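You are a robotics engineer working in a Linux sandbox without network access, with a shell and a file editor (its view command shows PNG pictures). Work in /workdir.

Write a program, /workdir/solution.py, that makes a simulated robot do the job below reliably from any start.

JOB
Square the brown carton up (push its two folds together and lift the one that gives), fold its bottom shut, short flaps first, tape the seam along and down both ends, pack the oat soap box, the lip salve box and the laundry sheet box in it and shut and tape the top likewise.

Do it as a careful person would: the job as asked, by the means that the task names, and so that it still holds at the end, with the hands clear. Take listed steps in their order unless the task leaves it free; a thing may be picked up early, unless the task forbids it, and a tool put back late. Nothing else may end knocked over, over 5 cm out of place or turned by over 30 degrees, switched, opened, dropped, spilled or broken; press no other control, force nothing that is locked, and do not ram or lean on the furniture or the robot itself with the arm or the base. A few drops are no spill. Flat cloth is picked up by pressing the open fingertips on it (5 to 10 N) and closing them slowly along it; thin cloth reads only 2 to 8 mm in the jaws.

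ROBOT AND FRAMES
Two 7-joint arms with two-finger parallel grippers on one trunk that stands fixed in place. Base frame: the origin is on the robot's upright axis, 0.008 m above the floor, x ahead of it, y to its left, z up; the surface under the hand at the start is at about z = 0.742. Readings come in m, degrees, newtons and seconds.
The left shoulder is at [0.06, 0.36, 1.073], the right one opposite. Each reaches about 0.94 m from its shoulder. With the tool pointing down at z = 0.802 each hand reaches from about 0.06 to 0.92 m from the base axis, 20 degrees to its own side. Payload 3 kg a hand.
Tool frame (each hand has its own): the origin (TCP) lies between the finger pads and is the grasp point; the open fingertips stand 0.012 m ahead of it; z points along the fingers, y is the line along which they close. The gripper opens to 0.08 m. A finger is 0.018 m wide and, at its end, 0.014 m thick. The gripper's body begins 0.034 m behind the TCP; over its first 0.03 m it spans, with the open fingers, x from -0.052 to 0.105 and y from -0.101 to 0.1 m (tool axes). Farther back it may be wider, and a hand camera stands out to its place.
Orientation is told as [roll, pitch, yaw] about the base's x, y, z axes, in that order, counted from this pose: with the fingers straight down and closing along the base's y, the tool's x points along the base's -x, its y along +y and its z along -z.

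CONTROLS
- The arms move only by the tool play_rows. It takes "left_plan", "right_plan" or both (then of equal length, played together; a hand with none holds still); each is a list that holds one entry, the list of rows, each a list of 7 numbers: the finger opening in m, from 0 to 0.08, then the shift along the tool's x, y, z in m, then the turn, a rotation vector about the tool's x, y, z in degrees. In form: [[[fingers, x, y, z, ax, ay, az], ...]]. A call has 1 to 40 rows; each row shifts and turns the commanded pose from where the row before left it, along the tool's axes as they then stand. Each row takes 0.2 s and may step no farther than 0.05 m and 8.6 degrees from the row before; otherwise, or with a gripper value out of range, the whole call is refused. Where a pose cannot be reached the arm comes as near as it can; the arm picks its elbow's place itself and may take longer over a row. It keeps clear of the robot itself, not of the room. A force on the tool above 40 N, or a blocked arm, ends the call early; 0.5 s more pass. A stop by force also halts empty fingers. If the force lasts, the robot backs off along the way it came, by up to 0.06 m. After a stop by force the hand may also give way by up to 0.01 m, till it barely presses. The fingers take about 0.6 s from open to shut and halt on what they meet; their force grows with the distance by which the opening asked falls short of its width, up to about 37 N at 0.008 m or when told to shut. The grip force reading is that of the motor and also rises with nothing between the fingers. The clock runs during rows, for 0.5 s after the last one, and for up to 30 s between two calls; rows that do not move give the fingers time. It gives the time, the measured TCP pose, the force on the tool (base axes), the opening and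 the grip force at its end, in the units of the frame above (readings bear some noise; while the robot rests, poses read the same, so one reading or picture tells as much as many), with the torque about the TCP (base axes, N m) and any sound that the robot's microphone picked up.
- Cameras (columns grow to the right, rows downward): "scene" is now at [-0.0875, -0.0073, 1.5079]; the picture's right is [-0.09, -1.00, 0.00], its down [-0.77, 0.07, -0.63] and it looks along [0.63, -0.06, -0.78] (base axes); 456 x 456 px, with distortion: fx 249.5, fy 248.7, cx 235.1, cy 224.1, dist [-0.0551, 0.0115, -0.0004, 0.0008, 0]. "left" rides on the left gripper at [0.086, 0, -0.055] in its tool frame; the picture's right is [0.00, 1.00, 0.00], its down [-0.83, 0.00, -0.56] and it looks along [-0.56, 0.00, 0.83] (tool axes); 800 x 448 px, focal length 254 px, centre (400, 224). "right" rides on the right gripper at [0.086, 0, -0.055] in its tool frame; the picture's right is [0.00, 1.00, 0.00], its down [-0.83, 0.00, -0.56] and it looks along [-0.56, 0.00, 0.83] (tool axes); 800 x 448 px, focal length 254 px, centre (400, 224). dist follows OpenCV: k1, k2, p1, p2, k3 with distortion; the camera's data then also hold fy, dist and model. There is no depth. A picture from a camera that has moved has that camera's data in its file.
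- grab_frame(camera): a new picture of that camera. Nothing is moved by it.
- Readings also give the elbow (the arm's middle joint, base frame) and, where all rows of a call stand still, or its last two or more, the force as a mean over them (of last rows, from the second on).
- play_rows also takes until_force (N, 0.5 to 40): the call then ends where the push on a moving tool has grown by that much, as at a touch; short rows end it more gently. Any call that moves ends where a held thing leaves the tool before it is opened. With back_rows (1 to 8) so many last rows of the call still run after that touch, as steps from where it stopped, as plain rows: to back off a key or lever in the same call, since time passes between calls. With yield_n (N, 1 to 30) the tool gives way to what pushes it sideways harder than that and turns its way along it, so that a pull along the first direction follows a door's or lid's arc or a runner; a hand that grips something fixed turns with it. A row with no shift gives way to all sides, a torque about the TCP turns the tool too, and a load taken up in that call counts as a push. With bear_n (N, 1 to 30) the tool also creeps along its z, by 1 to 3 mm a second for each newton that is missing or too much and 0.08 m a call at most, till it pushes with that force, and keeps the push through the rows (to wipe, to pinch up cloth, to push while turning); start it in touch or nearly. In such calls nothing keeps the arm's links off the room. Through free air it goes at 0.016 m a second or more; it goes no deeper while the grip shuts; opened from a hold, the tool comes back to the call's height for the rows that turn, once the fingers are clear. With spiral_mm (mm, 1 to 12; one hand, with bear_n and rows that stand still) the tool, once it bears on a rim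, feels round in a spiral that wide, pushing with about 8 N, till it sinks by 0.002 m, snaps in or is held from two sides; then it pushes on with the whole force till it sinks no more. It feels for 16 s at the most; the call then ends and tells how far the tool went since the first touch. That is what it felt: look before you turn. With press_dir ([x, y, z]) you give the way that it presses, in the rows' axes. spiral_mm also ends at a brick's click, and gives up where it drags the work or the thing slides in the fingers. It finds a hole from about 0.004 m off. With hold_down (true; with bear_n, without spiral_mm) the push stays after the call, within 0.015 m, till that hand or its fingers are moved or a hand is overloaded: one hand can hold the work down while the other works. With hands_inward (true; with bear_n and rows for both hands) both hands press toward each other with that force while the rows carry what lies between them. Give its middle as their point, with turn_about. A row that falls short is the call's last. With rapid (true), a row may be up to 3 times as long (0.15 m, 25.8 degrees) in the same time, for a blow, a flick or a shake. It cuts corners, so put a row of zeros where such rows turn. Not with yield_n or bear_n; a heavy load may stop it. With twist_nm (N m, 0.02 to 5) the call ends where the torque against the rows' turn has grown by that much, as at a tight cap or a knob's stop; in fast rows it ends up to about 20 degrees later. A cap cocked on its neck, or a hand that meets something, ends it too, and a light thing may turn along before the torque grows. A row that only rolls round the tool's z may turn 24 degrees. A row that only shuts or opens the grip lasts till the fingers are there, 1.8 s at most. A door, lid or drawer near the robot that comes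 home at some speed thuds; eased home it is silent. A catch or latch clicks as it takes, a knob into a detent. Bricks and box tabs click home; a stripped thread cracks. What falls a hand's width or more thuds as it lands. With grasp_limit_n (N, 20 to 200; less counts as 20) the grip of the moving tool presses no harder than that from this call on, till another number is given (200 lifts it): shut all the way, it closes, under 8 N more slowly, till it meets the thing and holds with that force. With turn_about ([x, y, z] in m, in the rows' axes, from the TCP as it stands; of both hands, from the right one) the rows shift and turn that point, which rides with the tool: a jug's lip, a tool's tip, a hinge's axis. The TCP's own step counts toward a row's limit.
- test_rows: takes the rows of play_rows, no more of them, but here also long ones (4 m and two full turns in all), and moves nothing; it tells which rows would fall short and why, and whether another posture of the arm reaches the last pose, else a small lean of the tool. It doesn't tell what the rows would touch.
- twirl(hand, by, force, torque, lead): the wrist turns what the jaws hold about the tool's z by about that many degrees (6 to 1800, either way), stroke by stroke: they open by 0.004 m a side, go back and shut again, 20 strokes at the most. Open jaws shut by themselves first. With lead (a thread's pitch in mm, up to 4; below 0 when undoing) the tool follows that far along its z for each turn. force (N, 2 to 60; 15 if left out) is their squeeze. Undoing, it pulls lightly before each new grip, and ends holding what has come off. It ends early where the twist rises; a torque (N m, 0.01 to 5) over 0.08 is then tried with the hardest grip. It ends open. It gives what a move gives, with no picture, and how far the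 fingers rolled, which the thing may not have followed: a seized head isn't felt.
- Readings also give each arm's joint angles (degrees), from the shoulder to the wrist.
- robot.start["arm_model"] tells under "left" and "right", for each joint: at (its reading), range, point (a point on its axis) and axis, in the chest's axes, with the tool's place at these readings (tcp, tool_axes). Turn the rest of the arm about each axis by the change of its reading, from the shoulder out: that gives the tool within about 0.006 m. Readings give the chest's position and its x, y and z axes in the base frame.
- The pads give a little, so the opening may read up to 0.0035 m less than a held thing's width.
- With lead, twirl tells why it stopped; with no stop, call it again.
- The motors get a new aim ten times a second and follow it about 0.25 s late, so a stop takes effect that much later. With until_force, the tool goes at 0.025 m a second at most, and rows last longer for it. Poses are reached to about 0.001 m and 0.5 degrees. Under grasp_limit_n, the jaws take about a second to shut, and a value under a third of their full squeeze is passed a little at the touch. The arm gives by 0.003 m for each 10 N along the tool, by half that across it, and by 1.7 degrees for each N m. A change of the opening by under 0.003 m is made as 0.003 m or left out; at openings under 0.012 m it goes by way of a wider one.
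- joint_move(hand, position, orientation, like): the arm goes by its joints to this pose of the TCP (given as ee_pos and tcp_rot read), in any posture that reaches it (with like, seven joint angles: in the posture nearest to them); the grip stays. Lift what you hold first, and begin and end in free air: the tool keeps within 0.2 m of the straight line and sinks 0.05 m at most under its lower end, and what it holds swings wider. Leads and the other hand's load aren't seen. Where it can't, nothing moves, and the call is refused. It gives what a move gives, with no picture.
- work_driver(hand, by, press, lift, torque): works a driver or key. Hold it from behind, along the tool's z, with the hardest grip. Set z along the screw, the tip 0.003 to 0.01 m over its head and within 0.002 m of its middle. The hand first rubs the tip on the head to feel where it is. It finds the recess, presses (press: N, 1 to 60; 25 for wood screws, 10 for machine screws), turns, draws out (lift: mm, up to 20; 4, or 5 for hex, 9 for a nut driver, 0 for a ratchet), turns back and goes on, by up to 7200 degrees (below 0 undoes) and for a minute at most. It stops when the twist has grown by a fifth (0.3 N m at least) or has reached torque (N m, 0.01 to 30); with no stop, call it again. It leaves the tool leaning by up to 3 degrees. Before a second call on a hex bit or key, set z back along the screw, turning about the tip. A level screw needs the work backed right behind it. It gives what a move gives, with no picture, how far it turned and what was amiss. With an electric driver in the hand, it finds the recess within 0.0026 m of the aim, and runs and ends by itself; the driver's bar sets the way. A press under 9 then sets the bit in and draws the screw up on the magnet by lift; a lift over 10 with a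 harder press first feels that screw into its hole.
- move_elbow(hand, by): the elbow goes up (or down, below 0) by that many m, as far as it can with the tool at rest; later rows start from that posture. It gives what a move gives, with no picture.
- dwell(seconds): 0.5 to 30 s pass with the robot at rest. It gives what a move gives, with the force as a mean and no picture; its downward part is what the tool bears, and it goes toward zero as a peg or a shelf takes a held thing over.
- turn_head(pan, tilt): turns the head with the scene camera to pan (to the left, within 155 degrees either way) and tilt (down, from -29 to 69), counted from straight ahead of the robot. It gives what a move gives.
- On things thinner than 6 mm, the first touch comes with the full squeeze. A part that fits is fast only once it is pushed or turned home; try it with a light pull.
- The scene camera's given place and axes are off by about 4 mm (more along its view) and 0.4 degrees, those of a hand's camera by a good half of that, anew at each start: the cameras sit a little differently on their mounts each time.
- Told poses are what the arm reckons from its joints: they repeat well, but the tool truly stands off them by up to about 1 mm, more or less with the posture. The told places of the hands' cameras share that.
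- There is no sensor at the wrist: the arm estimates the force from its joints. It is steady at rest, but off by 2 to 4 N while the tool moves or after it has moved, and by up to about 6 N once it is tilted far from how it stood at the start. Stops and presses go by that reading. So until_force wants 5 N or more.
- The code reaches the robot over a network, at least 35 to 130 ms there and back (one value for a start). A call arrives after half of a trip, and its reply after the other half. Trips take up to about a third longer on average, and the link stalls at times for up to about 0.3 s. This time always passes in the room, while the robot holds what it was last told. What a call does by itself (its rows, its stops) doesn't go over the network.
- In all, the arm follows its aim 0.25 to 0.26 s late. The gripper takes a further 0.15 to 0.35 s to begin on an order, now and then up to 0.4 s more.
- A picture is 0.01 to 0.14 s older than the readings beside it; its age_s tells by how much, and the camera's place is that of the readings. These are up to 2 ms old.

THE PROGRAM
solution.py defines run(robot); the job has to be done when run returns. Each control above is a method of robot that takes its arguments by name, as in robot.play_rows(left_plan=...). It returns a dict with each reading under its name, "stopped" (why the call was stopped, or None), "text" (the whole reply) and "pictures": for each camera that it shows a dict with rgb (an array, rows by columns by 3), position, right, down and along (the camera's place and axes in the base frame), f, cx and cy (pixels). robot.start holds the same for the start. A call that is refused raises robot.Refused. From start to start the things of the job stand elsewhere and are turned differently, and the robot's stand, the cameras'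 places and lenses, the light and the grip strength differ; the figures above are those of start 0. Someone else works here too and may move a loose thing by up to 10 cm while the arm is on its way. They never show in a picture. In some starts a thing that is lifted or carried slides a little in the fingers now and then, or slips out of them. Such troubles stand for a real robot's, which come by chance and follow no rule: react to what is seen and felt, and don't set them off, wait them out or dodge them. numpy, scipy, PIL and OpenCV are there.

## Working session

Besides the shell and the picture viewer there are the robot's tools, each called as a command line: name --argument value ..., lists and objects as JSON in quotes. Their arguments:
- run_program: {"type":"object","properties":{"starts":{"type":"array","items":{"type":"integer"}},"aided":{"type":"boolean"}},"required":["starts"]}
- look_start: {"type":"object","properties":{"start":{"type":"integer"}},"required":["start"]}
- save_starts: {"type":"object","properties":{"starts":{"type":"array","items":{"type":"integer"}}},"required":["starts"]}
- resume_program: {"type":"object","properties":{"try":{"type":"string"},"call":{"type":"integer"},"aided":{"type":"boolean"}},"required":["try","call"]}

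Start 0 reads:
time: 0.0
left_ee_pos: [0.5415, 0.217, 1.027]
left_tcp_rot: [0.0, 0.0, 0.0]
left_wrist_force: [0.0, 0.0, 0.0]
left_ft_torque: [0.0, 0.0, 0.0]
left_width: 0.08
left_finger_force: 0.0
left_joint angles: [11.5, -4.8, 5.0, 131.1, 0.5, 53.7, 16.1]
left_elbow: [0.113, 0.3421, 1.3952]
right_ee_pos: [0.6292, -0.2731, 1.0286]
right_tcp_rot: [0.0, -0.1, 0.0]
right_wrist_force: [0.0, 0.0, 0.0]
right_ft_torque: [0.0, 0.0, 0.0]
right_width: 0.08
right_finger_force: 0.1
right_joint angles: [5.7, 7.1, 3.1, 116.0, -0.5, 56.8, 9.0]
right_elbow: [0.1799, -0.3439, 1.376]
chest position: [0.0001, 0.0001, 1.0729]
chest axes: [[1.0, 0.0, 0.0], [0.0, 1.0, 0.0], [0.0, 0.0, 1.0]]
head pan, tilt: [-5.4, 51.0]
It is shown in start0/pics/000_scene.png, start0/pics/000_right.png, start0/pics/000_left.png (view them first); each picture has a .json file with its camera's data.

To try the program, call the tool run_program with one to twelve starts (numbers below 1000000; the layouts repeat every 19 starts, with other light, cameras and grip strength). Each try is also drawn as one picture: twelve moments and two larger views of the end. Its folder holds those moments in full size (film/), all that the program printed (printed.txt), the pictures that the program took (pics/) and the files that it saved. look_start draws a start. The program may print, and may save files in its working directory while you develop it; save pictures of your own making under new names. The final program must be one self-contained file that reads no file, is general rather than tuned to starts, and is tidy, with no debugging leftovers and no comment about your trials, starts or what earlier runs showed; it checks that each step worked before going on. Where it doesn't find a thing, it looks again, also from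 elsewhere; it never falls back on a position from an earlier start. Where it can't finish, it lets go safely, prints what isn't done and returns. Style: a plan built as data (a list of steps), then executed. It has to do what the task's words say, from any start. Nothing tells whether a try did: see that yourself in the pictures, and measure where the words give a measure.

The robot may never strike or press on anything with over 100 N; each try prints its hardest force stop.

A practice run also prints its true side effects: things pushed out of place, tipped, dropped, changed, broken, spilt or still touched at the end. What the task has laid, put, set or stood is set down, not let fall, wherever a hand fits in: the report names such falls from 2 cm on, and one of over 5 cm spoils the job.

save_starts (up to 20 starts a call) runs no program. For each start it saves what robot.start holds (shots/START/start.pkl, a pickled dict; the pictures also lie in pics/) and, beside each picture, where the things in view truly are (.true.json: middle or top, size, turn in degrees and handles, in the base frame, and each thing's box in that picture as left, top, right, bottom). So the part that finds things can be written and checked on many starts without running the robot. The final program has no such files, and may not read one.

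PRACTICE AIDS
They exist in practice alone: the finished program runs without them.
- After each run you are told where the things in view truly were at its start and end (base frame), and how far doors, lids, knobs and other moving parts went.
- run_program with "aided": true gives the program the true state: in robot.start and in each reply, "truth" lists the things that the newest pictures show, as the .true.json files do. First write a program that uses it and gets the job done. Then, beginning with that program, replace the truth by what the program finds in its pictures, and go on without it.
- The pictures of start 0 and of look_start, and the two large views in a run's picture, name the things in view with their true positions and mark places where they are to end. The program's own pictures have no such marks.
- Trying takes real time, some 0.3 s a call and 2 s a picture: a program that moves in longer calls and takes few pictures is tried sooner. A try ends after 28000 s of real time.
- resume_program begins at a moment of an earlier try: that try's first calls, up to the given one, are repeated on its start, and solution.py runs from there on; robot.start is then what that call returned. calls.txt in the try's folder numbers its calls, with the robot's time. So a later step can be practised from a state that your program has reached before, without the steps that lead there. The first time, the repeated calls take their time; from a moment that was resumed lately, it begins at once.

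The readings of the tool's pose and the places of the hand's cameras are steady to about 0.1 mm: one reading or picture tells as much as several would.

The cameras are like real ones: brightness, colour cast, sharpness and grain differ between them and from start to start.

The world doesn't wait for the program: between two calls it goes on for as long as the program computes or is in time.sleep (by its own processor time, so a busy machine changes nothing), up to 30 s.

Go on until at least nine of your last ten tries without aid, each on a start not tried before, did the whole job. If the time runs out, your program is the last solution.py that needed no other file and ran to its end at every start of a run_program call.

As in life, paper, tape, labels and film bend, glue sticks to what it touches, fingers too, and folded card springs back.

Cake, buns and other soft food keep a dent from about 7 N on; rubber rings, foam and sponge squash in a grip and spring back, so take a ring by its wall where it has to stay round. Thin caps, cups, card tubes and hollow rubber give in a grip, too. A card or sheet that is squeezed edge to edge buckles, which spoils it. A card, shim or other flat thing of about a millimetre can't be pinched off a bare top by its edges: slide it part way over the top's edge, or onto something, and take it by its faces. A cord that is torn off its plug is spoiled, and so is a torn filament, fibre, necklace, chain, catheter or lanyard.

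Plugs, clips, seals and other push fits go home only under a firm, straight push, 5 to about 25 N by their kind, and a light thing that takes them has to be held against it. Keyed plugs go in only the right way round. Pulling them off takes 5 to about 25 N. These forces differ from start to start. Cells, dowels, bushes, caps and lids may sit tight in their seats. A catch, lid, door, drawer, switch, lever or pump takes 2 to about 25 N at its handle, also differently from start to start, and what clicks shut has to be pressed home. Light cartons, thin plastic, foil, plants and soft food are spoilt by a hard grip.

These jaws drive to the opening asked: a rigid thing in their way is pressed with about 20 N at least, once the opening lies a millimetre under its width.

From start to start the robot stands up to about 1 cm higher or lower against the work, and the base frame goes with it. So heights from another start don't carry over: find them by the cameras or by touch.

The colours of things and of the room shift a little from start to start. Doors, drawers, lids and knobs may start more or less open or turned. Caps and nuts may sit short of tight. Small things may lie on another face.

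```bash
cd /workdir; ls -laR . | head -50; cat start0/pics/*.json; nproc; free -g
```

```text
.:
total 16
drwxr-xr-x  4 agent agent 4096 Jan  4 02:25 .
drwxr-xr-x 22 root  root  4096 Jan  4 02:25 ..
drwxr-xr-x  2 agent agent 4096 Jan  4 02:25 pics
drwxr-xr-x  3 agent agent 4096 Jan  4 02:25 start0

./pics:
total 8
drwxr-xr-x 2 agent agent 4096 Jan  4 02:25 .
drwxr-xr-x 4 agent agent 4096 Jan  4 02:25 ..

./start0:
total 12
drwxr-xr-x 3 agent agent 4096 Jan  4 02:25 .
drwxr-xr-x 4 agent agent 4096 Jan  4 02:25 ..
drwxr-xr-x 2 agent agent 4096 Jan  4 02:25 pics

./start0/pics:
total 1284
drwxr-xr-x 2 agent agent   4096 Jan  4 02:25 .
drwxr-xr-x 3 agent agent   4096 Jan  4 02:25 ..
-rw-r--r-- 1 agent agent    193 Jan  1  1970 000_left.json
-rw-r--r-- 1 agent agent 580789 Jan  1  1970 000_left.png
-rw-r--r-- 1 agent agent    195 Jan  1  1970 000_right.json
-rw-r--r-- 1 agent agent 417745 Jan  1  1970 000_right.png
-rw-r--r-- 1 agent agent    280 Jan  1  1970 000_scene.json
-rw-r--r-- 1 agent agent 292601 Jan  1  1970 000_scene.png
{"position": [0.4556, 0.2167, 1.0814], "right": [0.0002, 1.0, 0.0002], "down": [0.827, -0.0002, 0.5622], "along": [0.5622, 0.0001, -0.827], "f": 254.4, "cx": 400.0, "cy": 224.0, "age_s": 0.014}{"position": [0.5445, -0.2743, 1.084], "right": [-0.0009, 1.0, 0.0001], "down": [0.8264, 0.0007, 0.5631], "along": [0.5631, 0.0005, -0.8264], "f": 254.4, "cx": 400.0, "cy": 224.0, "age_s": 0.035}{"position": [-0.0875, -0.0073, 1.5079], "right": [-0.0947, -0.9955, 0.0], "down": [-0.7734, 0.0735, -0.6297], "along": [0.6268, -0.0596, -0.7769], "f": 249.5, "cx": 235.1, "cy": 224.1, "fy": 248.7, "dist": [-0.0551, 0.0115, -0.0004, 0.0008, 0], "model": "radial", "age_s": 0.031}2
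               total        used        free      shared  buff/cache   available
Mem:               3           0           3           0           0           3
Swap:              0           0           0
```

View /workdir/start0/pics/000_scene.png

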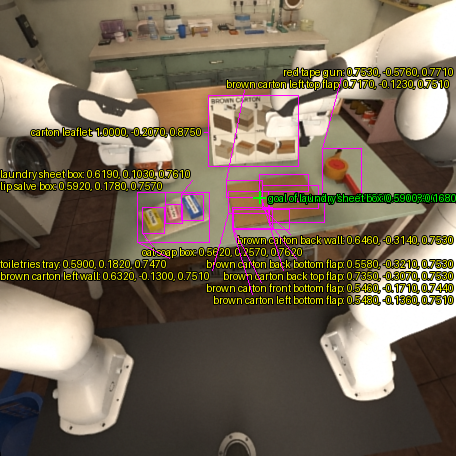

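View /workdir/start0/pics/000_right.png

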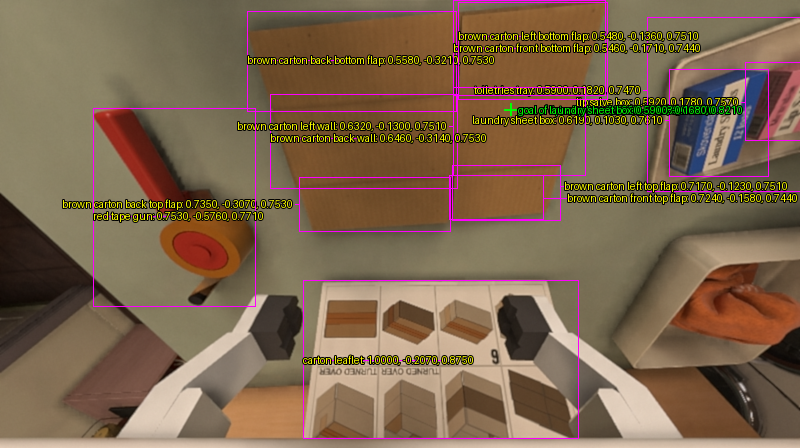

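View /workdir/start0/pics/000_left.png

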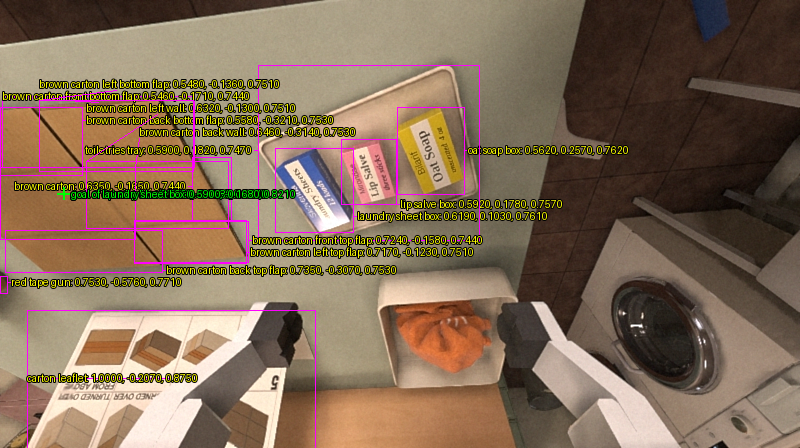

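save_starts --starts '[0,1,2,3,4,5,6,7,8,9,10,11,12,13,14,15,16,17,18]'

```text
shots/0: start.pkl, pics/000_scene.true.json, pics/000_right.true.json, pics/000_left.true.json
shots/1: start.pkl, pics/000_scene.true.json, pics/000_right.true.json, pics/000_left.true.json
shots/2: start.pkl, pics/000_scene.true.json, pics/000_right.true.json, pics/000_left.true.json
shots/3: start.pkl, pics/000_scene.true.json, pics/000_right.true.json, pics/000_left.true.json
shots/4: start.pkl, pics/000_scene.true.json, pics/000_right.true.json, pics/000_left.true.json
shots/5: start.pkl, pics/000_scene.true.json, pics/000_right.true.json, pics/000_left.true.json
shots/6: start.pkl, pics/000_scene.true.json, pics/000_right.true.json, pics/000_left.true.json
shots/7: start.pkl, pics/000_scene.true.json, pics/000_right.true.json, pics/000_left.true.json
shots/8: start.pkl, pics/000_scene.true.json, pics/000_right.true.json, pics/000_left.true.json
shots/9: start.pkl, pics/000_scene.true.json, pics/000_right.true.json, pics/000_left.true.json
shots/10: start.pkl, pics/000_scene.true.json, pics/000_right.true.json, pics/000_left.true.json
shots/11: start.pkl, pics/000_scene.true.json, pics/000_right.true.json, pics/000_left.true.json
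shots/12: start.pkl, pics/000_scene.true.json, pics/000_right.true.json, pics/000_left.true.json
shots/13: start.pkl, pics/000_scene.true.json, pics/000_right.true.json, pics/000_left.true.json
shots/14: start.pkl, pics/000_scene.true.json, pics/000_right.true.json, pics/000_left.true.json
shots/15: start.pkl, pics/000_scene.true.json, pics/000_right.true.json, pics/000_left.true.json
shots/16: start.pkl, pics/000_scene.true.json, pics/000_right.true.json, pics/000_left.true.json
shots/17: start.pkl, pics/000_scene.true.json, pics/000_right.true.json, pics/000_left.true.json
shots/18: start.pkl, pics/000_scene.true.json, pics/000_right.true.json, pics/000_left.true.json
```

```bash
cd /workdir; ls -R shots/0; cat shots/0/pics/*scene*.true.json; python3 -V; pip list 2>/dev/null
```

```text
shots/0:
pics
start.pkl

shots/0/pics:
000_left.json
000_left.png
000_left.true.json
000_right.json
000_right.png
000_right.true.json
000_scene.json
000_scene.png
000_scene.true.json
{"time_s": 0.0, "things": [{"name": "brown carton", "centre": [0.635, -0.165, 0.744], "size": [0.22, 0.101, 0.004], "yaw": -86.0, "tilt": 0, "foot_top_z": [0.742, 0.746]}, {"name": "oat soap box", "centre": [0.562, 0.257, 0.762], "size": [0.088, 0.055, 0.032], "yaw": -156.0, "tilt": 0, "foot_top_z": [0.746, 0.778], "box": [142, 207, 164, 233]}, {"name": "brown carton inside", "top": [0.59, -0.168, 0.821], "size": [0.208, 0.138], "yaw": -86.0}, {"name": "lip salve box", "centre": [0.592, 0.178, 0.757], "size": [0.075, 0.05, 0.022], "yaw": -165.0, "tilt": 0, "foot_top_z": [0.746, 0.768], "box": [165, 204, 182, 223]}, {"name": "laundry sheet box", "centre": [0.619, 0.103, 0.761], "size": [0.105, 0.052, 0.03], "yaw": -158.0, "tilt": 0, "foot_top_z": [0.746, 0.776], "box": [181, 194, 203, 220]}, {"name": "brown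 carton back wall", "centre": [0.646, -0.314, 0.753], "moves": "turns", "axis": [-1.0, -0.08, 0.0], "pivot": [0.655, -0.424, 0.751], "now": 178.0, "shut_open": [90.0, 0.0], "box": [262, 185, 318, 208]}, {"name": "brown carton back bottom flap", "centre": [0.558, -0.321, 0.753], "handles": [[0.531, -0.359, 0.753]], "moves": "turns", "axis": [0.08, -1.0, 0.0], "pivot": [0.596, -0.318, 0.753], "now": 0.0, "shut_open": [90.0, 0.0], "box": [269, 201, 324, 222]}, {"name": "toiletries tray", "centre": [0.59, 0.182, 0.747], "size": [0.17, 0.26, 0.01], "yaw": -160.0, "tilt": 0, "foot_top_z": [0.742, 0.752], "box": [137, 192, 209, 242]}, {"name": "brown carton back top flap", "centre": [0.735, -0.307, 0.753], "handles": [[0.765, -0.305, 0.753]], "moves": "turns", "axis": [-0.08, 1.0, 0.0], "pivot": [0.697, -0.31, 0.753], "now": 0.0, "shut_open": [90.0, 0.0], "box": [259, 174, 308, 191]}, {"name": "brown carton left wall", "centre": [0.632, -0.13, 0.751], "moves": "turns", "axis": [-1.0, -0.08, 0.0], "pivot": [0.638, -0.204, 0.751], "now": 2.0, "shut_open": [90.0, 0.0], "box": [228, 191, 268, 213]}, {"name": "brown carton front bottom flap", "centre": [0.546, -0.171, 0.744], "handles": [[0.514, -0.138, 0.744]], "moves": "turns", "axis": [-0.08, 1.0, 0.0], "pivot": [0.584, -0.169, 0.744], "now": 0.0, "shut_open": [90.0, 0.0], "box": [233, 209, 289, 229]}, {"name": "brown carton left bottom flap", "centre": [0.548, -0.136, 0.751], "handles": [[0.52, -0.162, 0.751]], "moves": "turns", "axis": [0.08, -1.0, 0.03], "pivot": [0.586, -0.133, 0.751], "now": 0.0, "shut_open": [90.0, 0.0], "box": [232, 207, 272, 228]}, {"name": "brown carton front top flap", "centre": [0.724, -0.158, 0.744], "handles": [[0.753, -0.156, 0.744]], "moves": "turns", "axis": [0.08, -1.0, 0.0], "pivot": [0.685, -0.161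, 0.744], "now": 0.0, "shut_open": [90.0, 0.0]}, {"name": "brown carton left top flap", "centre": [0.717, -0.123, 0.751], "handles": [[0.747, -0.121, 0.751]], "moves": "turns", "axis": [-0.08, 1.0, -0.03], "pivot": [0.679, -0.126, 0.751], "now": 0.0, "shut_open": [90.0, 0.0], "box": [226, 180, 262, 197]}, {"name": "carton leaflet", "centre": [1.0, -0.207, 0.875], "size": [0.42, 0.193, 0.265], "yaw": -89.0, "tilt": 0, "foot_top_z": [0.742, 1.008], "box": [208, 95, 298, 166]}, {"name": "red tape gun", "centre": [0.753, -0.576, 0.771], "size": [0.307, 0.125, 0.058], "yaw": 2.0, "tilt": 0, "foot_top_z": [0.742, 0.8], "handles": [[0.66, -0.597, 0.771]], "box": [322, 148, 361, 199]}]}Python 3.13.15
```

```bash
cd /workdir; cat > show.py <<'E'
import json,sys,glob
for s in range(19):
    T={}
    for f in sorted(glob.glob(f'shots/{s}/pics/*.true.json')):
        for t in json.load(open(f))['things']: T[t['name']]=t
    print('==',s)
    for n,t in T.items():
        if s>0 and ('flap' in n or 'wall' in n): continue
        print('  ',n,{k:v for k,v in t.items() if k not in('name','box')})
E
python3 show.py; python3 -c "
import pickle;d=pickle.load(open('shots/0/start.pkl','rb'))
for k,v in d.items():
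    if k!='pictures': print(k,v)
print({k:v for k,v in d['pictures']['scene'].items() if k!='rgb'})
import cv2,scipy,numpy;print(cv2.__version__,scipy.__version__,numpy.__version__)
"; python3 -c "import matplotlib"; python3 -c "import mujoco"
```

```text
== 0
   brown carton {'centre': [0.635, -0.165, 0.744], 'size': [0.22, 0.101, 0.004], 'yaw': -86.0, 'tilt': 0, 'foot_top_z': [0.742, 0.746]}
   oat soap box {'centre': [0.562, 0.257, 0.762], 'size': [0.088, 0.055, 0.032], 'yaw': -156.0, 'tilt': 0, 'foot_top_z': [0.746, 0.778]}
   brown carton inside {'top': [0.59, -0.168, 0.821], 'size': [0.208, 0.138], 'yaw': -86.0}
   lip salve box {'centre': [0.592, 0.178, 0.757], 'size': [0.075, 0.05, 0.022], 'yaw': -165.0, 'tilt': 0, 'foot_top_z': [0.746, 0.768]}
   laundry sheet box {'centre': [0.619, 0.103, 0.761], 'size': [0.105, 0.052, 0.03], 'yaw': -158.0, 'tilt': 0, 'foot_top_z': [0.746, 0.776]}
   brown carton back wall {'centre': [0.646, -0.314, 0.753], 'moves': 'turns', 'axis': [-1.0, -0.08, 0.0], 'pivot': [0.655, -0.424, 0.751], 'now': 178.0, 'shut_open': [90.0, 0.0]}
   brown carton back bottom flap {'centre': [0.558, -0.321, 0.753], 'handles': [[0.531, -0.359, 0.753]], 'moves': 'turns', 'axis': [0.08, -1.0, 0.0], 'pivot': [0.596, -0.318, 0.753], 'now': 0.0, 'shut_open': [90.0, 0.0]}
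   toiletries tray {'centre': [0.59, 0.182, 0.747], 'size': [0.17, 0.26, 0.01], 'yaw': -160.0, 'tilt': 0, 'foot_top_z': [0.742, 0.752]}
   brown carton back top flap {'centre': [0.735, -0.307, 0.753], 'handles': [[0.765, -0.305, 0.753]], 'moves': 'turns', 'axis': [-0.08, 1.0, 0.0], 'pivot': [0.697, -0.31, 0.753], 'now': 0.0, 'shut_open': [90.0, 0.0]}
   brown carton left wall {'centre': [0.632, -0.13, 0.751], 'moves': 'turns', 'axis': [-1.0, -0.08, 0.0], 'pivot': [0.638, -0.204, 0.751], 'now': 2.0, 'shut_open': [90.0, 0.0]}
   brown carton front bottom flap {'centre': [0.546, -0.171, 0.744], 'handles': [[0.514, -0.138, 0.744]], 'moves': 'turns', 'axis': [-0.08, 1.0, 0.0], 'pivot': [0.584, -0.169, 0.744], 'now': 0.0, 'shut_open': [90.0, 0.0]}
   brown carton left bottom flap {'centre': [0.548, -0.136, 0.751], 'handles': [[0.52, -0.162, 0.751]], 'moves': 'turns', 'axis': [0.08, -1.0, 0.03], 'pivot': [0.586, -0.133, 0.751], 'now': 0.0, 'shut_open': [90.0, 0.0]}
   brown carton front top flap {'centre': [0.724, -0.158, 0.744], 'handles': [[0.753, -0.156, 0.744]], 'moves': 'turns', 'axis': [0.08, -1.0, 0.0], 'pivot': [0.685, -0.161, 0.744], 'now': 0.0, 'shut_open': [90.0, 0.0]}
   brown carton left top flap {'centre': [0.717, -0.123, 0.751], 'handles': [[0.747, -0.121, 0.751]], 'moves': 'turns', 'axis': [-0.08, 1.0, -0.03], 'pivot': [0.679, -0.126, 0.751], 'now': 0.0, 'shut_open': [90.0, 0.0]}
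   carton leaflet {'centre': [1.0, -0.207, 0.875], 'size': [0.42, 0.193, 0.265], 'yaw': -89.0, 'tilt': 0, 'foot_top_z': [0.742, 1.008]}
   red tape gun {'centre': [0.753, -0.576, 0.771], 'size': [0.307, 0.125, 0.058], 'yaw': 2.0, 'tilt': 0, 'foot_top_z': [0.742, 0.8], 'handles': [[0.66, -0.597, 0.771]]}
== 1
   brown carton {'centre': [0.622, -0.04, 0.761], 'size': [0.22, 0.101, 0.004], 'yaw': -107.0, 'tilt': 0, 'foot_top_z': [0.76, 0.763]}
   oat soap box {'centre': [0.616, 0.213, 0.78], 'size': [0.088, 0.055, 0.032], 'yaw': 71.0, 'tilt': 0, 'foot_top_z': [0.764, 0.796]}
   brown carton inside {'top': [0.58, -0.026, 0.838], 'size': [0.208, 0.138], 'yaw': -107.0}
   lip salve box {'centre': [0.539, 0.246, 0.775], 'size': [0.075, 0.05, 0.022], 'yaw': 62.0, 'tilt': 0, 'foot_top_z': [0.764, 0.786]}
   laundry sheet box {'centre': [0.466, 0.277, 0.779], 'size': [0.105, 0.052, 0.03], 'yaw': 69.0, 'tilt': 0, 'foot_top_z': [0.764, 0.794]}
   toiletries tray {'centre': [0.543, 0.244, 0.765], 'size': [0.17, 0.26, 0.01], 'yaw': 67.0, 'tilt': 0, 'foot_top_z': [0.76, 0.77]}
   carton leaflet {'centre': [0.948, -0.066, 0.892], 'size': [0.42, 0.193, 0.265], 'yaw': -95.0, 'tilt': 0, 'foot_top_z': [0.76, 1.025]}
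== 2
   brown carton {'centre': [0.561, -0.277, 0.759], 'size': [0.22, 0.101, 0.004], 'yaw': -85.0, 'tilt': 0, 'foot_top_z': [0.757, 0.761]}
   oat soap box {'centre': [0.535, 0.166, 0.777], 'size': [0.088, 0.055, 0.032], 'yaw': -148.0, 'tilt': 0, 'foot_top_z': [0.761, 0.793]}
   brown carton inside {'top': [0.517, -0.281, 0.836], 'size': [0.208, 0.138], 'yaw': -85.0}
   lip salve box {'centre': [0.575, 0.092, 0.772], 'size': [0.075, 0.05, 0.022], 'yaw': -157.0, 'tilt': 0, 'foot_top_z': [0.761, 0.783]}
   laundry sheet box {'centre': [0.613, 0.022, 0.776], 'size': [0.105, 0.052, 0.03], 'yaw': -150.0, 'tilt': 0, 'foot_top_z': [0.761, 0.791]}
   toiletries tray {'centre': [0.573, 0.096, 0.762], 'size': [0.17, 0.26, 0.01], 'yaw': -152.0, 'tilt': 0, 'foot_top_z': [0.757, 0.767]}
   red tape gun {'centre': [0.593, -0.64, 0.786], 'size': [0.307, 0.125, 0.058], 'yaw': 9.0, 'tilt': 0, 'foot_top_z': [0.757, 0.815], 'handles': [[0.504, -0.671, 0.786]]}
   orange t-shirt {'centre': [0.909, 0.151, 0.793], 'corners': [[1.031, 0.187, 0.769], [0.963, 0.245, 0.763], [0.804, 0.089, 0.765], [0.85, 0.055, 0.765]], 'top_z': 0.872, 'own_corners': [[0.907, 0.072, 0.763], [0.905, 0.144, 0.763], [1.012, 0.191, 0.762], [0.828, 0.103, 0.762]], 'lies_open': 0.21, 'neck': [0.94, 0.232, 0.766]}
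== 3
   brown carton {'centre': [0.717, -0.083, 0.745], 'size': [0.22, 0.101, 0.004], 'yaw': -78.0, 'tilt': 0, 'foot_top_z': [0.743, 0.747]}
   oat soap box {'centre': [0.715, 0.175, 0.763], 'size': [0.088, 0.055, 0.032], 'yaw': 25.0, 'tilt': 0, 'foot_top_z': [0.747, 0.779]}
   brown carton inside {'top': [0.674, -0.093, 0.822], 'size': [0.208, 0.138], 'yaw': -78.0}
   lip salve box {'centre': [0.685, 0.254, 0.758], 'size': [0.075, 0.05, 0.022], 'yaw': 16.0, 'tilt': 0, 'foot_top_z': [0.747, 0.769]}
   laundry sheet box {'centre': [0.657, 0.329, 0.762], 'size': [0.105, 0.052, 0.03], 'yaw': 23.0, 'tilt': 0, 'foot_top_z': [0.747, 0.777]}
   toiletries tray {'centre': [0.687, 0.25, 0.748], 'size': [0.17, 0.26, 0.01], 'yaw': 21.0, 'tilt': 0, 'foot_top_z': [0.743, 0.753]}
== 4
   brown carton {'centre': [0.629, -0.164, 0.761], 'size': [0.22, 0.101, 0.004], 'yaw': -96.0, 'tilt': 0, 'foot_top_z': [0.759, 0.763]}
   oat soap box {'centre': [0.517, 0.232, 0.779], 'size': [0.088, 0.055, 0.032], 'yaw': -86.0, 'tilt': 0, 'foot_top_z': [0.763, 0.795]}
   brown carton inside {'top': [0.585, -0.159, 0.838], 'size': [0.208, 0.138], 'yaw': -96.0}
   lip salve box {'centre': [0.601, 0.232, 0.774], 'size': [0.075, 0.05, 0.022], 'yaw': -95.0, 'tilt': 0, 'foot_top_z': [0.763, 0.785]}
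   laundry sheet box {'centre': [0.681, 0.232, 0.778], 'size': [0.105, 0.052, 0.03], 'yaw': -88.0, 'tilt': 0, 'foot_top_z': [0.763, 0.793]}
   toiletries tray {'centre': [0.597, 0.232, 0.764], 'size': [0.17, 0.26, 0.01], 'yaw': -90.0, 'tilt': 0, 'foot_top_z': [0.759, 0.769]}
   orange t-shirt {'centre': [0.916, 0.287, 0.795], 'corners': [[1.034, 0.335, 0.771], [0.96, 0.386, 0.765], [0.817, 0.216, 0.767], [0.866, 0.186, 0.767]], 'top_z': 0.874, 'own_corners': [[0.921, 0.208, 0.765], [0.912, 0.28, 0.765], [1.014, 0.336, 0.764], [0.839, 0.232, 0.764]], 'lies_open': 0.21, 'neck': [0.939, 0.371, 0.768]}
== 5
   brown carton {'centre': [0.559, -0.047, 0.759], 'size': [0.22, 0.101, 0.004], 'yaw': -98.0, 'tilt': 0, 'foot_top_z': [0.758, 0.761]}
   oat soap box {'centre': [0.609, 0.208, 0.778], 'size': [0.088, 0.055, 0.032], 'yaw': 47.0, 'tilt': 0, 'foot_top_z': [0.762, 0.794]}
   brown carton inside {'top': [0.515, -0.041, 0.836], 'size': [0.208, 0.138], 'yaw': -98.0}
   lip salve box {'centre': [0.551, 0.269, 0.773], 'size': [0.075, 0.05, 0.022], 'yaw': 38.0, 'tilt': 0, 'foot_top_z': [0.762, 0.784]}
   laundry sheet box {'centre': [0.496, 0.328, 0.777], 'size': [0.105, 0.052, 0.03], 'yaw': 45.0, 'tilt': 0, 'foot_top_z': [0.762, 0.792]}
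   toiletries tray {'centre': [0.554, 0.266, 0.763], 'size': [0.17, 0.26, 0.01], 'yaw': 43.0, 'tilt': 0, 'foot_top_z': [0.758, 0.768]}
   red tape gun {'centre': [0.587, -0.444, 0.787], 'size': [0.307, 0.125, 0.058], 'yaw': -13.0, 'tilt': 0, 'foot_top_z': [0.758, 0.816], 'handles': [[0.493, -0.44, 0.787]]}
   carton leaflet {'centre': [0.923, -0.048, 0.89], 'size': [0.42, 0.193, 0.265], 'yaw': -95.0, 'tilt': 0, 'foot_top_z': [0.758, 1.023]}
== 6
   brown carton {'centre': [0.554, -0.192, 0.747], 'size': [0.22, 0.101, 0.004], 'yaw': -59.0, 'tilt': 0, 'foot_top_z': [0.745, 0.748]}
   oat soap box {'centre': [0.485, 0.356, 0.765], 'size': [0.088, 0.055, 0.032], 'yaw': -131.0, 'tilt': 0, 'foot_top_z': [0.749, 0.781]}
   brown carton inside {'top': [0.516, -0.215, 0.823], 'size': [0.208, 0.138], 'yaw': -59.0}
   lip salve box {'centre': [0.544, 0.297, 0.76], 'size': [0.075, 0.05, 0.022], 'yaw': -140.0, 'tilt': 0, 'foot_top_z': [0.749, 0.771]}
   laundry sheet box {'centre': [0.601, 0.24, 0.764], 'size': [0.105, 0.052, 0.03], 'yaw': -133.0, 'tilt': 0, 'foot_top_z': [0.749, 0.779]}
   toiletries tray {'centre': [0.542, 0.3, 0.75], 'size': [0.17, 0.26, 0.01], 'yaw': -135.0, 'tilt': 0, 'foot_top_z': [0.745, 0.755]}
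   orange t-shirt {'centre': [0.867, 0.396, 0.781], 'corners': [[0.979, 0.456, 0.757], [0.9, 0.499, 0.751], [0.776, 0.314, 0.752], [0.828, 0.29, 0.753]], 'top_z': 0.86, 'own_corners': [[0.88, 0.317, 0.75], [0.864, 0.388, 0.75], [0.959, 0.455, 0.75], [0.796, 0.333, 0.75]], 'lies_open': 0.21, 'neck': [0.881, 0.482, 0.754]}
   washing tub {'centre': [0.877, 0.394, 0.78], 'size': [0.23, 0.3, 0.07], 'yaw': -84.0, 'tilt': 0, 'foot_top_z': [0.745, 0.815]}
== 7
   brown carton {'centre': [0.648, -0.218, 0.752], 'size': [0.22, 0.101, 0.004], 'yaw': -73.0, 'tilt': 0, 'foot_top_z': [0.751, 0.754]}
   oat soap box {'centre': [0.645, 0.068, 0.771], 'size': [0.088, 0.055, 0.032], 'yaw': -11.0, 'tilt': 0, 'foot_top_z': [0.755, 0.787]}
   brown carton inside {'top': [0.605, -0.232, 0.829], 'size': [0.208, 0.138], 'yaw': -73.0}
   lip salve box {'centre': [0.667, 0.149, 0.766], 'size': [0.075, 0.05, 0.022], 'yaw': -20.0, 'tilt': 0, 'foot_top_z': [0.755, 0.777]}
   laundry sheet box {'centre': [0.687, 0.227, 0.77], 'size': [0.105, 0.052, 0.03], 'yaw': -13.0, 'tilt': 0, 'foot_top_z': [0.755, 0.785]}
   toiletries tray {'centre': [0.666, 0.146, 0.756], 'size': [0.17, 0.26, 0.01], 'yaw': -15.0, 'tilt': 0, 'foot_top_z': [0.751, 0.761]}
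   orange t-shirt {'centre': [0.999, 0.249, 0.786], 'corners': [[1.116, 0.299, 0.763], [1.042, 0.349, 0.756], [0.901, 0.177, 0.758], [0.95, 0.147, 0.758]], 'top_z': 0.866, 'own_corners': [[1.005, 0.17, 0.756], [0.996, 0.242, 0.756], [1.096, 0.301, 0.756], [0.923, 0.193, 0.756]], 'lies_open': 0.21, 'neck': [1.02, 0.334, 0.76]}
   red tape gun {'centre': [0.713, -0.591, 0.78], 'size': [0.307, 0.125, 0.058], 'yaw': 3.0, 'tilt': 0, 'foot_top_z': [0.751, 0.809], 'handles': [[0.621, -0.613, 0.78]]}
== 8
   brown carton {'centre': [0.724, -0.098, 0.751], 'size': [0.22, 0.101, 0.004], 'yaw': -79.0, 'tilt': 0, 'foot_top_z': [0.749, 0.753]}
   oat soap box {'centre': [0.787, 0.174, 0.769], 'size': [0.088, 0.055, 0.032], 'yaw': 74.0, 'tilt': 0, 'foot_top_z': [0.753, 0.785]}
   brown carton inside {'top': [0.68, -0.106, 0.828], 'size': [0.208, 0.138], 'yaw': -79.0}
   lip salve box {'centre': [0.708, 0.202, 0.764], 'size': [0.075, 0.05, 0.022], 'yaw': 65.0, 'tilt': 0, 'foot_top_z': [0.753, 0.775]}
   laundry sheet box {'centre': [0.633, 0.23, 0.768], 'size': [0.105, 0.052, 0.03], 'yaw': 72.0, 'tilt': 0, 'foot_top_z': [0.753, 0.783]}
   toiletries tray {'centre': [0.712, 0.201, 0.754], 'size': [0.17, 0.26, 0.01], 'yaw': 70.0, 'tilt': 0, 'foot_top_z': [0.749, 0.759]}
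   red tape gun {'centre': [0.671, -0.558, 0.778], 'size': [0.307, 0.125, 0.058], 'yaw': -10.0, 'tilt': 0, 'foot_top_z': [0.749, 0.807], 'handles': [[0.576, -0.558, 0.778]]}
== 9
   brown carton {'centre': [0.628, -0.282, 0.753], 'size': [0.22, 0.101, 0.004], 'yaw': -63.0, 'tilt': 0, 'foot_top_z': [0.751, 0.754]}
   oat soap box {'centre': [0.67, 0.023, 0.771], 'size': [0.088, 0.055, 0.032], 'yaw': -10.0, 'tilt': 0, 'foot_top_z': [0.755, 0.787]}
   brown carton inside {'top': [0.589, -0.302, 0.829], 'size': [0.208, 0.138], 'yaw': -63.0}
   lip salve box {'centre': [0.691, 0.104, 0.766], 'size': [0.075, 0.05, 0.022], 'yaw': -19.0, 'tilt': 0, 'foot_top_z': [0.755, 0.777]}
   laundry sheet box {'centre': [0.711, 0.182, 0.77], 'size': [0.105, 0.052, 0.03], 'yaw': -12.0, 'tilt': 0, 'foot_top_z': [0.755, 0.785]}
   toiletries tray {'centre': [0.69, 0.1, 0.756], 'size': [0.17, 0.26, 0.01], 'yaw': -14.0, 'tilt': 0, 'foot_top_z': [0.751, 0.761]}
   red tape gun {'centre': [0.667, -0.62, 0.78], 'size': [0.307, 0.125, 0.058], 'yaw': 21.0, 'tilt': 0, 'foot_top_z': [0.751, 0.809], 'handles': [[0.586, -0.67, 0.78]]}
   orange t-shirt {'centre': [1.004, 0.213, 0.787], 'corners': [[1.124, 0.255, 0.763], [1.053, 0.31, 0.757], [0.901, 0.147, 0.758], [0.949, 0.114, 0.759]], 'top_z': 0.866, 'own_corners': [[1.005, 0.134, 0.756], [1.0, 0.206, 0.756], [1.104, 0.258, 0.756], [0.925, 0.161, 0.756]], 'lies_open': 0.21, 'neck': [1.03, 0.296, 0.76]}
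== 10
   brown carton {'centre': [0.635, -0.09, 0.762], 'size': [0.22, 0.101, 0.004], 'yaw': -88.0, 'tilt': 0, 'foot_top_z': [0.76, 0.763]}
   oat soap box {'centre': [0.723, 0.227, 0.78], 'size': [0.088, 0.055, 0.032], 'yaw': 91.0, 'tilt': 0, 'foot_top_z': [0.764, 0.796]}
   brown carton inside {'top': [0.59, -0.092, 0.838], 'size': [0.208, 0.138], 'yaw': -88.0}
   lip salve box {'centre': [0.639, 0.232, 0.775], 'size': [0.075, 0.05, 0.022], 'yaw': 82.0, 'tilt': 0, 'foot_top_z': [0.764, 0.786]}
   laundry sheet box {'centre': [0.559, 0.236, 0.779], 'size': [0.105, 0.052, 0.03], 'yaw': 89.0, 'tilt': 0, 'foot_top_z': [0.764, 0.794]}
   toiletries tray {'centre': [0.643, 0.232, 0.765], 'size': [0.17, 0.26, 0.01], 'yaw': 87.0, 'tilt': 0, 'foot_top_z': [0.76, 0.77]}
== 11
   brown carton {'centre': [0.704, -0.12, 0.758], 'size': [0.22, 0.101, 0.004], 'yaw': -83.0, 'tilt': 0, 'foot_top_z': [0.756, 0.759]}
   oat soap box {'centre': [0.656, 0.107, 0.776], 'size': [0.088, 0.055, 0.032], 'yaw': -55.0, 'tilt': 0, 'foot_top_z': [0.76, 0.792]}
   brown carton inside {'top': [0.66, -0.126, 0.834], 'size': [0.208, 0.138], 'yaw': -83.0}
   lip salve box {'centre': [0.729, 0.15, 0.771], 'size': [0.075, 0.05, 0.022], 'yaw': -64.0, 'tilt': 0, 'foot_top_z': [0.76, 0.782]}
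   laundry sheet box {'centre': [0.798, 0.191, 0.775], 'size': [0.105, 0.052, 0.03], 'yaw': -57.0, 'tilt': 0, 'foot_top_z': [0.76, 0.79]}
   toiletries tray {'centre': [0.725, 0.148, 0.761], 'size': [0.17, 0.26, 0.01], 'yaw': -59.0, 'tilt': 0, 'foot_top_z': [0.756, 0.766]}
   red tape gun {'centre': [0.768, -0.561, 0.785], 'size': [0.307, 0.125, 0.058], 'yaw': -5.0, 'tilt': 0, 'foot_top_z': [0.756, 0.814], 'handles': [[0.674, -0.571, 0.785]]}
== 12
   oat soap box {'centre': [0.521, 0.427, 0.765], 'size': [0.088, 0.055, 0.032], 'yaw': -168.0, 'tilt': 0, 'foot_top_z': [0.749, 0.781]}
   brown carton inside {'top': [0.643, 0.034, 0.823], 'size': [0.208, 0.138], 'yaw': -101.0}
   lip salve box {'centre': [0.533, 0.344, 0.76], 'size': [0.075, 0.05, 0.022], 'yaw': -177.0, 'tilt': 0, 'foot_top_z': [0.749, 0.771]}
   laundry sheet box {'centre': [0.544, 0.265, 0.764], 'size': [0.105, 0.052, 0.03], 'yaw': -170.0, 'tilt': 0, 'foot_top_z': [0.749, 0.779]}
   toiletries tray {'centre': [0.532, 0.348, 0.75], 'size': [0.17, 0.26, 0.01], 'yaw': -172.0, 'tilt': 0, 'foot_top_z': [0.745, 0.755]}
   red tape gun {'centre': [0.709, -0.389, 0.774], 'size': [0.307, 0.125, 0.058], 'yaw': 7.0, 'tilt': 0, 'foot_top_z': [0.745, 0.803], 'handles': [[0.618, -0.417, 0.774]]}
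   carton leaflet {'centre': [1.015, -0.001, 0.877], 'size': [0.42, 0.193, 0.265], 'yaw': -83.0, 'tilt': 0, 'foot_top_z': [0.745, 1.01]}
== 13
   brown carton {'centre': [0.707, -0.277, 0.753], 'size': [0.22, 0.101, 0.004], 'yaw': -109.0, 'tilt': 0, 'foot_top_z': [0.751, 0.755]}
   oat soap box {'centre': [0.794, -0.029, 0.771], 'size': [0.088, 0.055, 0.032], 'yaw': 61.0, 'tilt': 0, 'foot_top_z': [0.755, 0.787]}
   brown carton inside {'top': [0.665, -0.262, 0.83], 'size': [0.208, 0.138], 'yaw': -109.0}
   lip salve box {'centre': [0.723, 0.016, 0.766], 'size': [0.075, 0.05, 0.022], 'yaw': 52.0, 'tilt': 0, 'foot_top_z': [0.755, 0.777]}
   laundry sheet box {'centre': [0.656, 0.059, 0.77], 'size': [0.105, 0.052, 0.03], 'yaw': 59.0, 'tilt': 0, 'foot_top_z': [0.755, 0.785]}
   toiletries tray {'centre': [0.727, 0.014, 0.756], 'size': [0.17, 0.26, 0.01], 'yaw': 57.0, 'tilt': 0, 'foot_top_z': [0.751, 0.761]}
   red tape gun {'centre': [0.639, -0.671, 0.78], 'size': [0.307, 0.125, 0.058], 'yaw': -14.0, 'tilt': 0, 'foot_top_z': [0.751, 0.809], 'handles': [[0.544, -0.665, 0.78]]}
== 14
   brown carton {'centre': [0.608, -0.033, 0.743], 'size': [0.22, 0.101, 0.004], 'yaw': -98.0, 'tilt': 0, 'foot_top_z': [0.741, 0.744]}
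   oat soap box {'centre': [0.643, 0.22, 0.761], 'size': [0.088, 0.055, 0.032], 'yaw': 59.0, 'tilt': 0, 'foot_top_z': [0.745, 0.777]}
   brown carton inside {'top': [0.563, -0.027, 0.819], 'size': [0.208, 0.138], 'yaw': -98.0}
   lip salve box {'centre': [0.574, 0.269, 0.756], 'size': [0.075, 0.05, 0.022], 'yaw': 50.0, 'tilt': 0, 'foot_top_z': [0.745, 0.767]}
   laundry sheet box {'centre': [0.509, 0.315, 0.76], 'size': [0.105, 0.052, 0.03], 'yaw': 57.0, 'tilt': 0, 'foot_top_z': [0.745, 0.775]}
   toiletries tray {'centre': [0.578, 0.267, 0.746], 'size': [0.17, 0.26, 0.01], 'yaw': 55.0, 'tilt': 0, 'foot_top_z': [0.741, 0.751]}
   red tape gun {'centre': [0.626, -0.461, 0.77], 'size': [0.307, 0.125, 0.058], 'yaw': -12.0, 'tilt': 0, 'foot_top_z': [0.741, 0.799], 'handles': [[0.531, -0.459, 0.77]]}
   orange t-shirt {'centre': [0.89, 0.434, 0.777], 'corners': [[1.005, 0.489, 0.753], [0.928, 0.535, 0.747], [0.796, 0.356, 0.748], [0.846, 0.329, 0.749]], 'top_z': 0.856, 'own_corners': [[0.9, 0.355, 0.746], [0.887, 0.426, 0.746], [0.985, 0.489, 0.746], [0.817, 0.374, 0.746]], 'lies_open': 0.21, 'neck': [0.908, 0.519, 0.75]}
== 15
   brown carton {'centre': [0.691, -0.191, 0.76], 'size': [0.22, 0.101, 0.004], 'yaw': -99.0, 'tilt': 0, 'foot_top_z': [0.758, 0.761]}
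   oat soap box {'centre': [0.608, 0.09, 0.778], 'size': [0.088, 0.055, 0.032], 'yaw': -75.0, 'tilt': 0, 'foot_top_z': [0.762, 0.794]}
   brown carton inside {'top': [0.647, -0.184, 0.836], 'size': [0.208, 0.138], 'yaw': -99.0}
   lip salve box {'centre': [0.69, 0.106, 0.773], 'size': [0.075, 0.05, 0.022], 'yaw': -84.0, 'tilt': 0, 'foot_top_z': [0.762, 0.784]}
   laundry sheet box {'centre': [0.769, 0.12, 0.777], 'size': [0.105, 0.052, 0.03], 'yaw': -77.0, 'tilt': 0, 'foot_top_z': [0.762, 0.792]}
   toiletries tray {'centre': [0.686, 0.105, 0.763], 'size': [0.17, 0.26, 0.01], 'yaw': -79.0, 'tilt': 0, 'foot_top_z': [0.758, 0.768]}
== 16
   brown carton {'centre': [0.672, -0.286, 0.756], 'size': [0.22, 0.101, 0.004], 'yaw': -100.0, 'tilt': 0, 'foot_top_z': [0.754, 0.757]}
   oat soap box {'centre': [0.649, -0.081, 0.774], 'size': [0.088, 0.055, 0.032], 'yaw': 14.0, 'tilt': 0, 'foot_top_z': [0.758, 0.79]}
   brown carton inside {'top': [0.628, -0.278, 0.832], 'size': [0.208, 0.138], 'yaw': -100.0}
   lip salve box {'centre': [0.634, 0.001, 0.769], 'size': [0.075, 0.05, 0.022], 'yaw': 5.0, 'tilt': 0, 'foot_top_z': [0.758, 0.78]}
   laundry sheet box {'centre': [0.621, 0.08, 0.773], 'size': [0.105, 0.052, 0.03], 'yaw': 12.0, 'tilt': 0, 'foot_top_z': [0.758, 0.788]}
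   toiletries tray {'centre': [0.635, -0.003, 0.759], 'size': [0.17, 0.26, 0.01], 'yaw': 10.0, 'tilt': 0, 'foot_top_z': [0.754, 0.764]}
== 17
   brown carton {'centre': [0.553, -0.179, 0.75], 'size': [0.22, 0.101, 0.004], 'yaw': -61.0, 'tilt': 0, 'foot_top_z': [0.748, 0.752]}
   oat soap box {'centre': [0.641, 0.202, 0.768], 'size': [0.088, 0.055, 0.032], 'yaw': -175.0, 'tilt': 0, 'foot_top_z': [0.752, 0.784]}
   brown carton inside {'top': [0.514, -0.201, 0.827], 'size': [0.208, 0.138], 'yaw': -61.0}
   lip salve box {'centre': [0.643, 0.118, 0.763], 'size': [0.075, 0.05, 0.022], 'yaw': 176.0, 'tilt': 0, 'foot_top_z': [0.752, 0.774]}
   laundry sheet box {'centre': [0.645, 0.038, 0.767], 'size': [0.105, 0.052, 0.03], 'yaw': -177.0, 'tilt': 0, 'foot_top_z': [0.752, 0.782]}
   toiletries tray {'centre': [0.643, 0.122, 0.753], 'size': [0.17, 0.26, 0.01], 'yaw': -179.0, 'tilt': 0, 'foot_top_z': [0.748, 0.758]}
   orange t-shirt {'centre': [0.917, 0.257, 0.784], 'corners': [[1.035, 0.305, 0.76], [0.961, 0.356, 0.754], [0.819, 0.186, 0.756], [0.867, 0.156, 0.756]], 'top_z': 0.863, 'own_corners': [[0.923, 0.178, 0.754], [0.914, 0.25, 0.754], [1.015, 0.307, 0.753], [0.841, 0.202, 0.753]], 'lies_open': 0.21, 'neck': [0.94, 0.341, 0.757]}
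   washing tub {'centre': [0.927, 0.254, 0.783], 'size': [0.23, 0.3, 0.07], 'yaw': -90.0, 'tilt': 0, 'foot_top_z': [0.748, 0.818]}
== 18
   brown carton {'centre': [0.559, -0.207, 0.746], 'size': [0.22, 0.101, 0.004], 'yaw': -59.0, 'tilt': 0, 'foot_top_z': [0.744, 0.748]}
   oat soap box {'centre': [0.503, 0.209, 0.764], 'size': [0.088, 0.055, 0.032], 'yaw': -131.0, 'tilt': 0, 'foot_top_z': [0.748, 0.78]}
   brown carton inside {'top': [0.521, -0.23, 0.823], 'size': [0.208, 0.138], 'yaw': -59.0}
   lip salve box {'centre': [0.562, 0.149, 0.759], 'size': [0.075, 0.05, 0.022], 'yaw': -140.0, 'tilt': 0, 'foot_top_z': [0.748, 0.77]}
   laundry sheet box {'centre': [0.619, 0.093, 0.763], 'size': [0.105, 0.052, 0.03], 'yaw': -133.0, 'tilt': 0, 'foot_top_z': [0.748, 0.778]}
   toiletries tray {'centre': [0.559, 0.152, 0.749], 'size': [0.17, 0.26, 0.01], 'yaw': -135.0, 'tilt': 0, 'foot_top_z': [0.744, 0.754]}
   orange t-shirt {'centre': [0.877, 0.28, 0.78], 'corners': [[0.991, 0.335, 0.757], [0.915, 0.381, 0.75], [0.782, 0.203, 0.752], [0.833, 0.176, 0.752]], 'top_z': 0.86, 'own_corners': [[0.887, 0.201, 0.75], [0.874, 0.273, 0.75], [0.972, 0.335, 0.75], [0.804, 0.22, 0.75]], 'lies_open': 0.21, 'neck': [0.894, 0.365, 0.754]}
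   washing tub {'centre': [0.886, 0.277, 0.779], 'size': [0.23, 0.3, 0.07], 'yaw': -86.0, 'tilt': 0, 'foot_top_z': [0.744, 0.814]}
stopped None
text time: 0.0
left_ee_pos: [0.5415, 0.217, 1.027]
left_tcp_rot: [0.0, 0.0, 0.0]
left_wrist_force: [0.0, 0.0, 0.0]
left_ft_torque: [0.0, 0.0, 0.0]
left_width: 0.08
left_finger_force: 0.0
left_joint angles: [11.5, -4.8, 5.0, 131.1, 0.5, 53.7, 16.1]
left_elbow: [0.113, 0.3421, 1.3952]
right_ee_pos: [0.6292, -0.2731, 1.0286]
right_tcp_rot: [0.0, -0.1, 0.0]
right_wrist_force: [0.0, 0.0, 0.0]
right_ft_torque: [0.0, 0.0, 0.0]
right_width: 0.08
right_finger_force: 0.1
right_joint angles: [5.7, 7.1, 3.1, 116.0, -0.5, 56.8, 9.0]
right_elbow: [0.1799, -0.3439, 1.376]
chest position: [0.0001, 0.0001, 1.0729]
chest axes: [[1.0, 0.0, 0.0], [0.0, 1.0, 0.0], [0.0, 0.0, 1.0]]
head pan, tilt: [-5.4, 51.0]
time 0.0
left_ee_pos [0.5415, 0.217, 1.027]
left_tcp_rot [0.0, 0.0, 0.0]
left_wrist_force [0.0, 0.0, 0.0]
left_ft_torque [0.0, 0.0, 0.0]
left_width 0.08
left_finger_force 0.0
left_joint angles [11.5, -4.8, 5.0, 131.1, 0.5, 53.7, 16.1]
left_elbow [0.113, 0.3421, 1.3952]
right_ee_pos [0.6292, -0.2731, 1.0286]
right_tcp_rot [0.0, -0.1, 0.0]
right_wrist_force [0.0, 0.0, 0.0]
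right_ft_torque [0.0, 0.0, 0.0]
right_width 0.08
right_finger_force 0.1
right_joint angles [5.7, 7.1, 3.1, 116.0, -0.5, 56.8, 9.0]
right_elbow [0.1799, -0.3439, 1.376]
chest position [0.0001, 0.0001, 1.0729]
chest axes [[1.0, 0.0, 0.0], [0.0, 1.0, 0.0], [0.0, 0.0, 1.0]]
head pan, tilt [-5.4, 51.0]
arm_model {'left': {'at': [11.46, -4.79, 5.0, 131.08, 0.5, 53.7, 16.11], 'range': [[-164.0, 164.0], [-99.0, 99.0], [-164.0, 164.0], [6.0, 174.0], [-164.0, 164.0], [-33.0, 179.0], [-209.0, 119.0]], 'point': [[0.06, 0.36, 0.0], [0.06, 0.36, 0.0], [0.0341, 0.3652, 0.3149], [0.113, 0.3419, 0.3218], [0.4569, 0.2416, 0.1608], [0.4569, 0.2416, 0.1608], [0.5414, 0.2172, 0.0538]], 'axis': [[0.0, 0.0, -1.0], [0.1987, 0.9801, 0.0], [0.0819, -0.0166, -0.9965], [0.2831, 0.9591, 0.0073], [-0.7741, 0.224, 0.5922], [0.2782, 0.9605, 0.0003], [0.0002, -0.0003, 1.0]], 'slides': [False, False, False, False, False, False, False], 'tcp': [0.5414, 0.2172, -0.0462], 'tool_axes': [[-1.0, 0.0007, 0.0002], [0.0007, 1.0, 0.0003], [-0.0002, 0.0003, -1.0]]}, 'right': {'at': [5.7, 7.14, 3.09, 116.01, -0.47, 56.81, 9.01], 'range': [[-164.0, 164.0], [-99.0, 99.0], [-164.0, 164.0], [6.0, 174.0], [-164.0, 164.0], [-33.0, 179.0], [-209.0, 119.0]], 'point': [[0.06, -0.36, 0.0], [0.06, -0.36, 0.0], [0.0991, -0.3561, 0.3136], [0.18, -0.3436, 0.3033], [0.5422, -0.2868, 0.1625], [0.5422, -0.2868, 0.1625], [0.6292, -0.273, 0.0556]], 'axis': [[0.0, 0.0, 1.0], [-0.0993, 0.9951, 0.0], [0.1236, 0.0123, 0.9923], [-0.1523, 0.9883, 0.0067], [0.827, 0.1312, -0.5467], [-0.1567, 0.9876, -0.0001], [0.001, 0.0, -1.0]], 'slides': [False, False, False, False, False, False, False], 'tcp': [0.6293, -0.273, -0.0444], 'tool_axes': [[-1.0, 0.0, -0.001], [0.0, 1.0, 0.0], [0.001, 0.0, -1.0]]}}
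{'position': array([-0.0875, -0.0073,  1.5079]), 'right': array([-0.0947, -0.9955,  0.    ]), 'down': array([-0.7734,  0.0735, -0.6297]), 'along': array([ 0.6268, -0.0596, -0.7769]), 'f': 249.5, 'cx': 235.1, 'cy': 224.1, 'fy': 248.7, 'dist': array([-0.0551,  0.0115, -0.0004,  0.0008,  0.    ]), 'model': 'radial', 'age_s': 0.031}
4.12.0 1.16.1 2.3.5Traceback (most recent call last):
  File "<string>", line 1, in <module>
    import matplotlib
ModuleNotFoundError: No module named 'matplotlib'
```

```bash
cd /workdir; python3 -c "import mujoco; print(mujoco.__version__)"; python3 - <<'E'
import cv2,numpy as np
ims=[cv2.imread(f'shots/{s}/pics/000_scene.png')[60:300,60:420] for s in range(19)]
ims=[cv2.resize(i,None,fx=1.3,fy=1.3,interpolation=cv2.INTER_CUBIC) for i in ims]
for s,i in enumerate(ims): cv2.putText(i,str(s),(5,20),0,0.7,(0,255,255),2)
ims.append(ims[0]*0)
cv2.imwrite('m_scene.png',np.vstack([np.hstack(ims[r*4:r*4+4]) for r in range(5)]))
i=cv2.imread('shots/0/pics/000_right.png');cv2.imwrite('m_r.png',cv2.resize(i[::-1,::-1],None,fx=2,fy=2,interpolation=cv2.INTER_CUBIC))
E
```

```text
3.10.0
```

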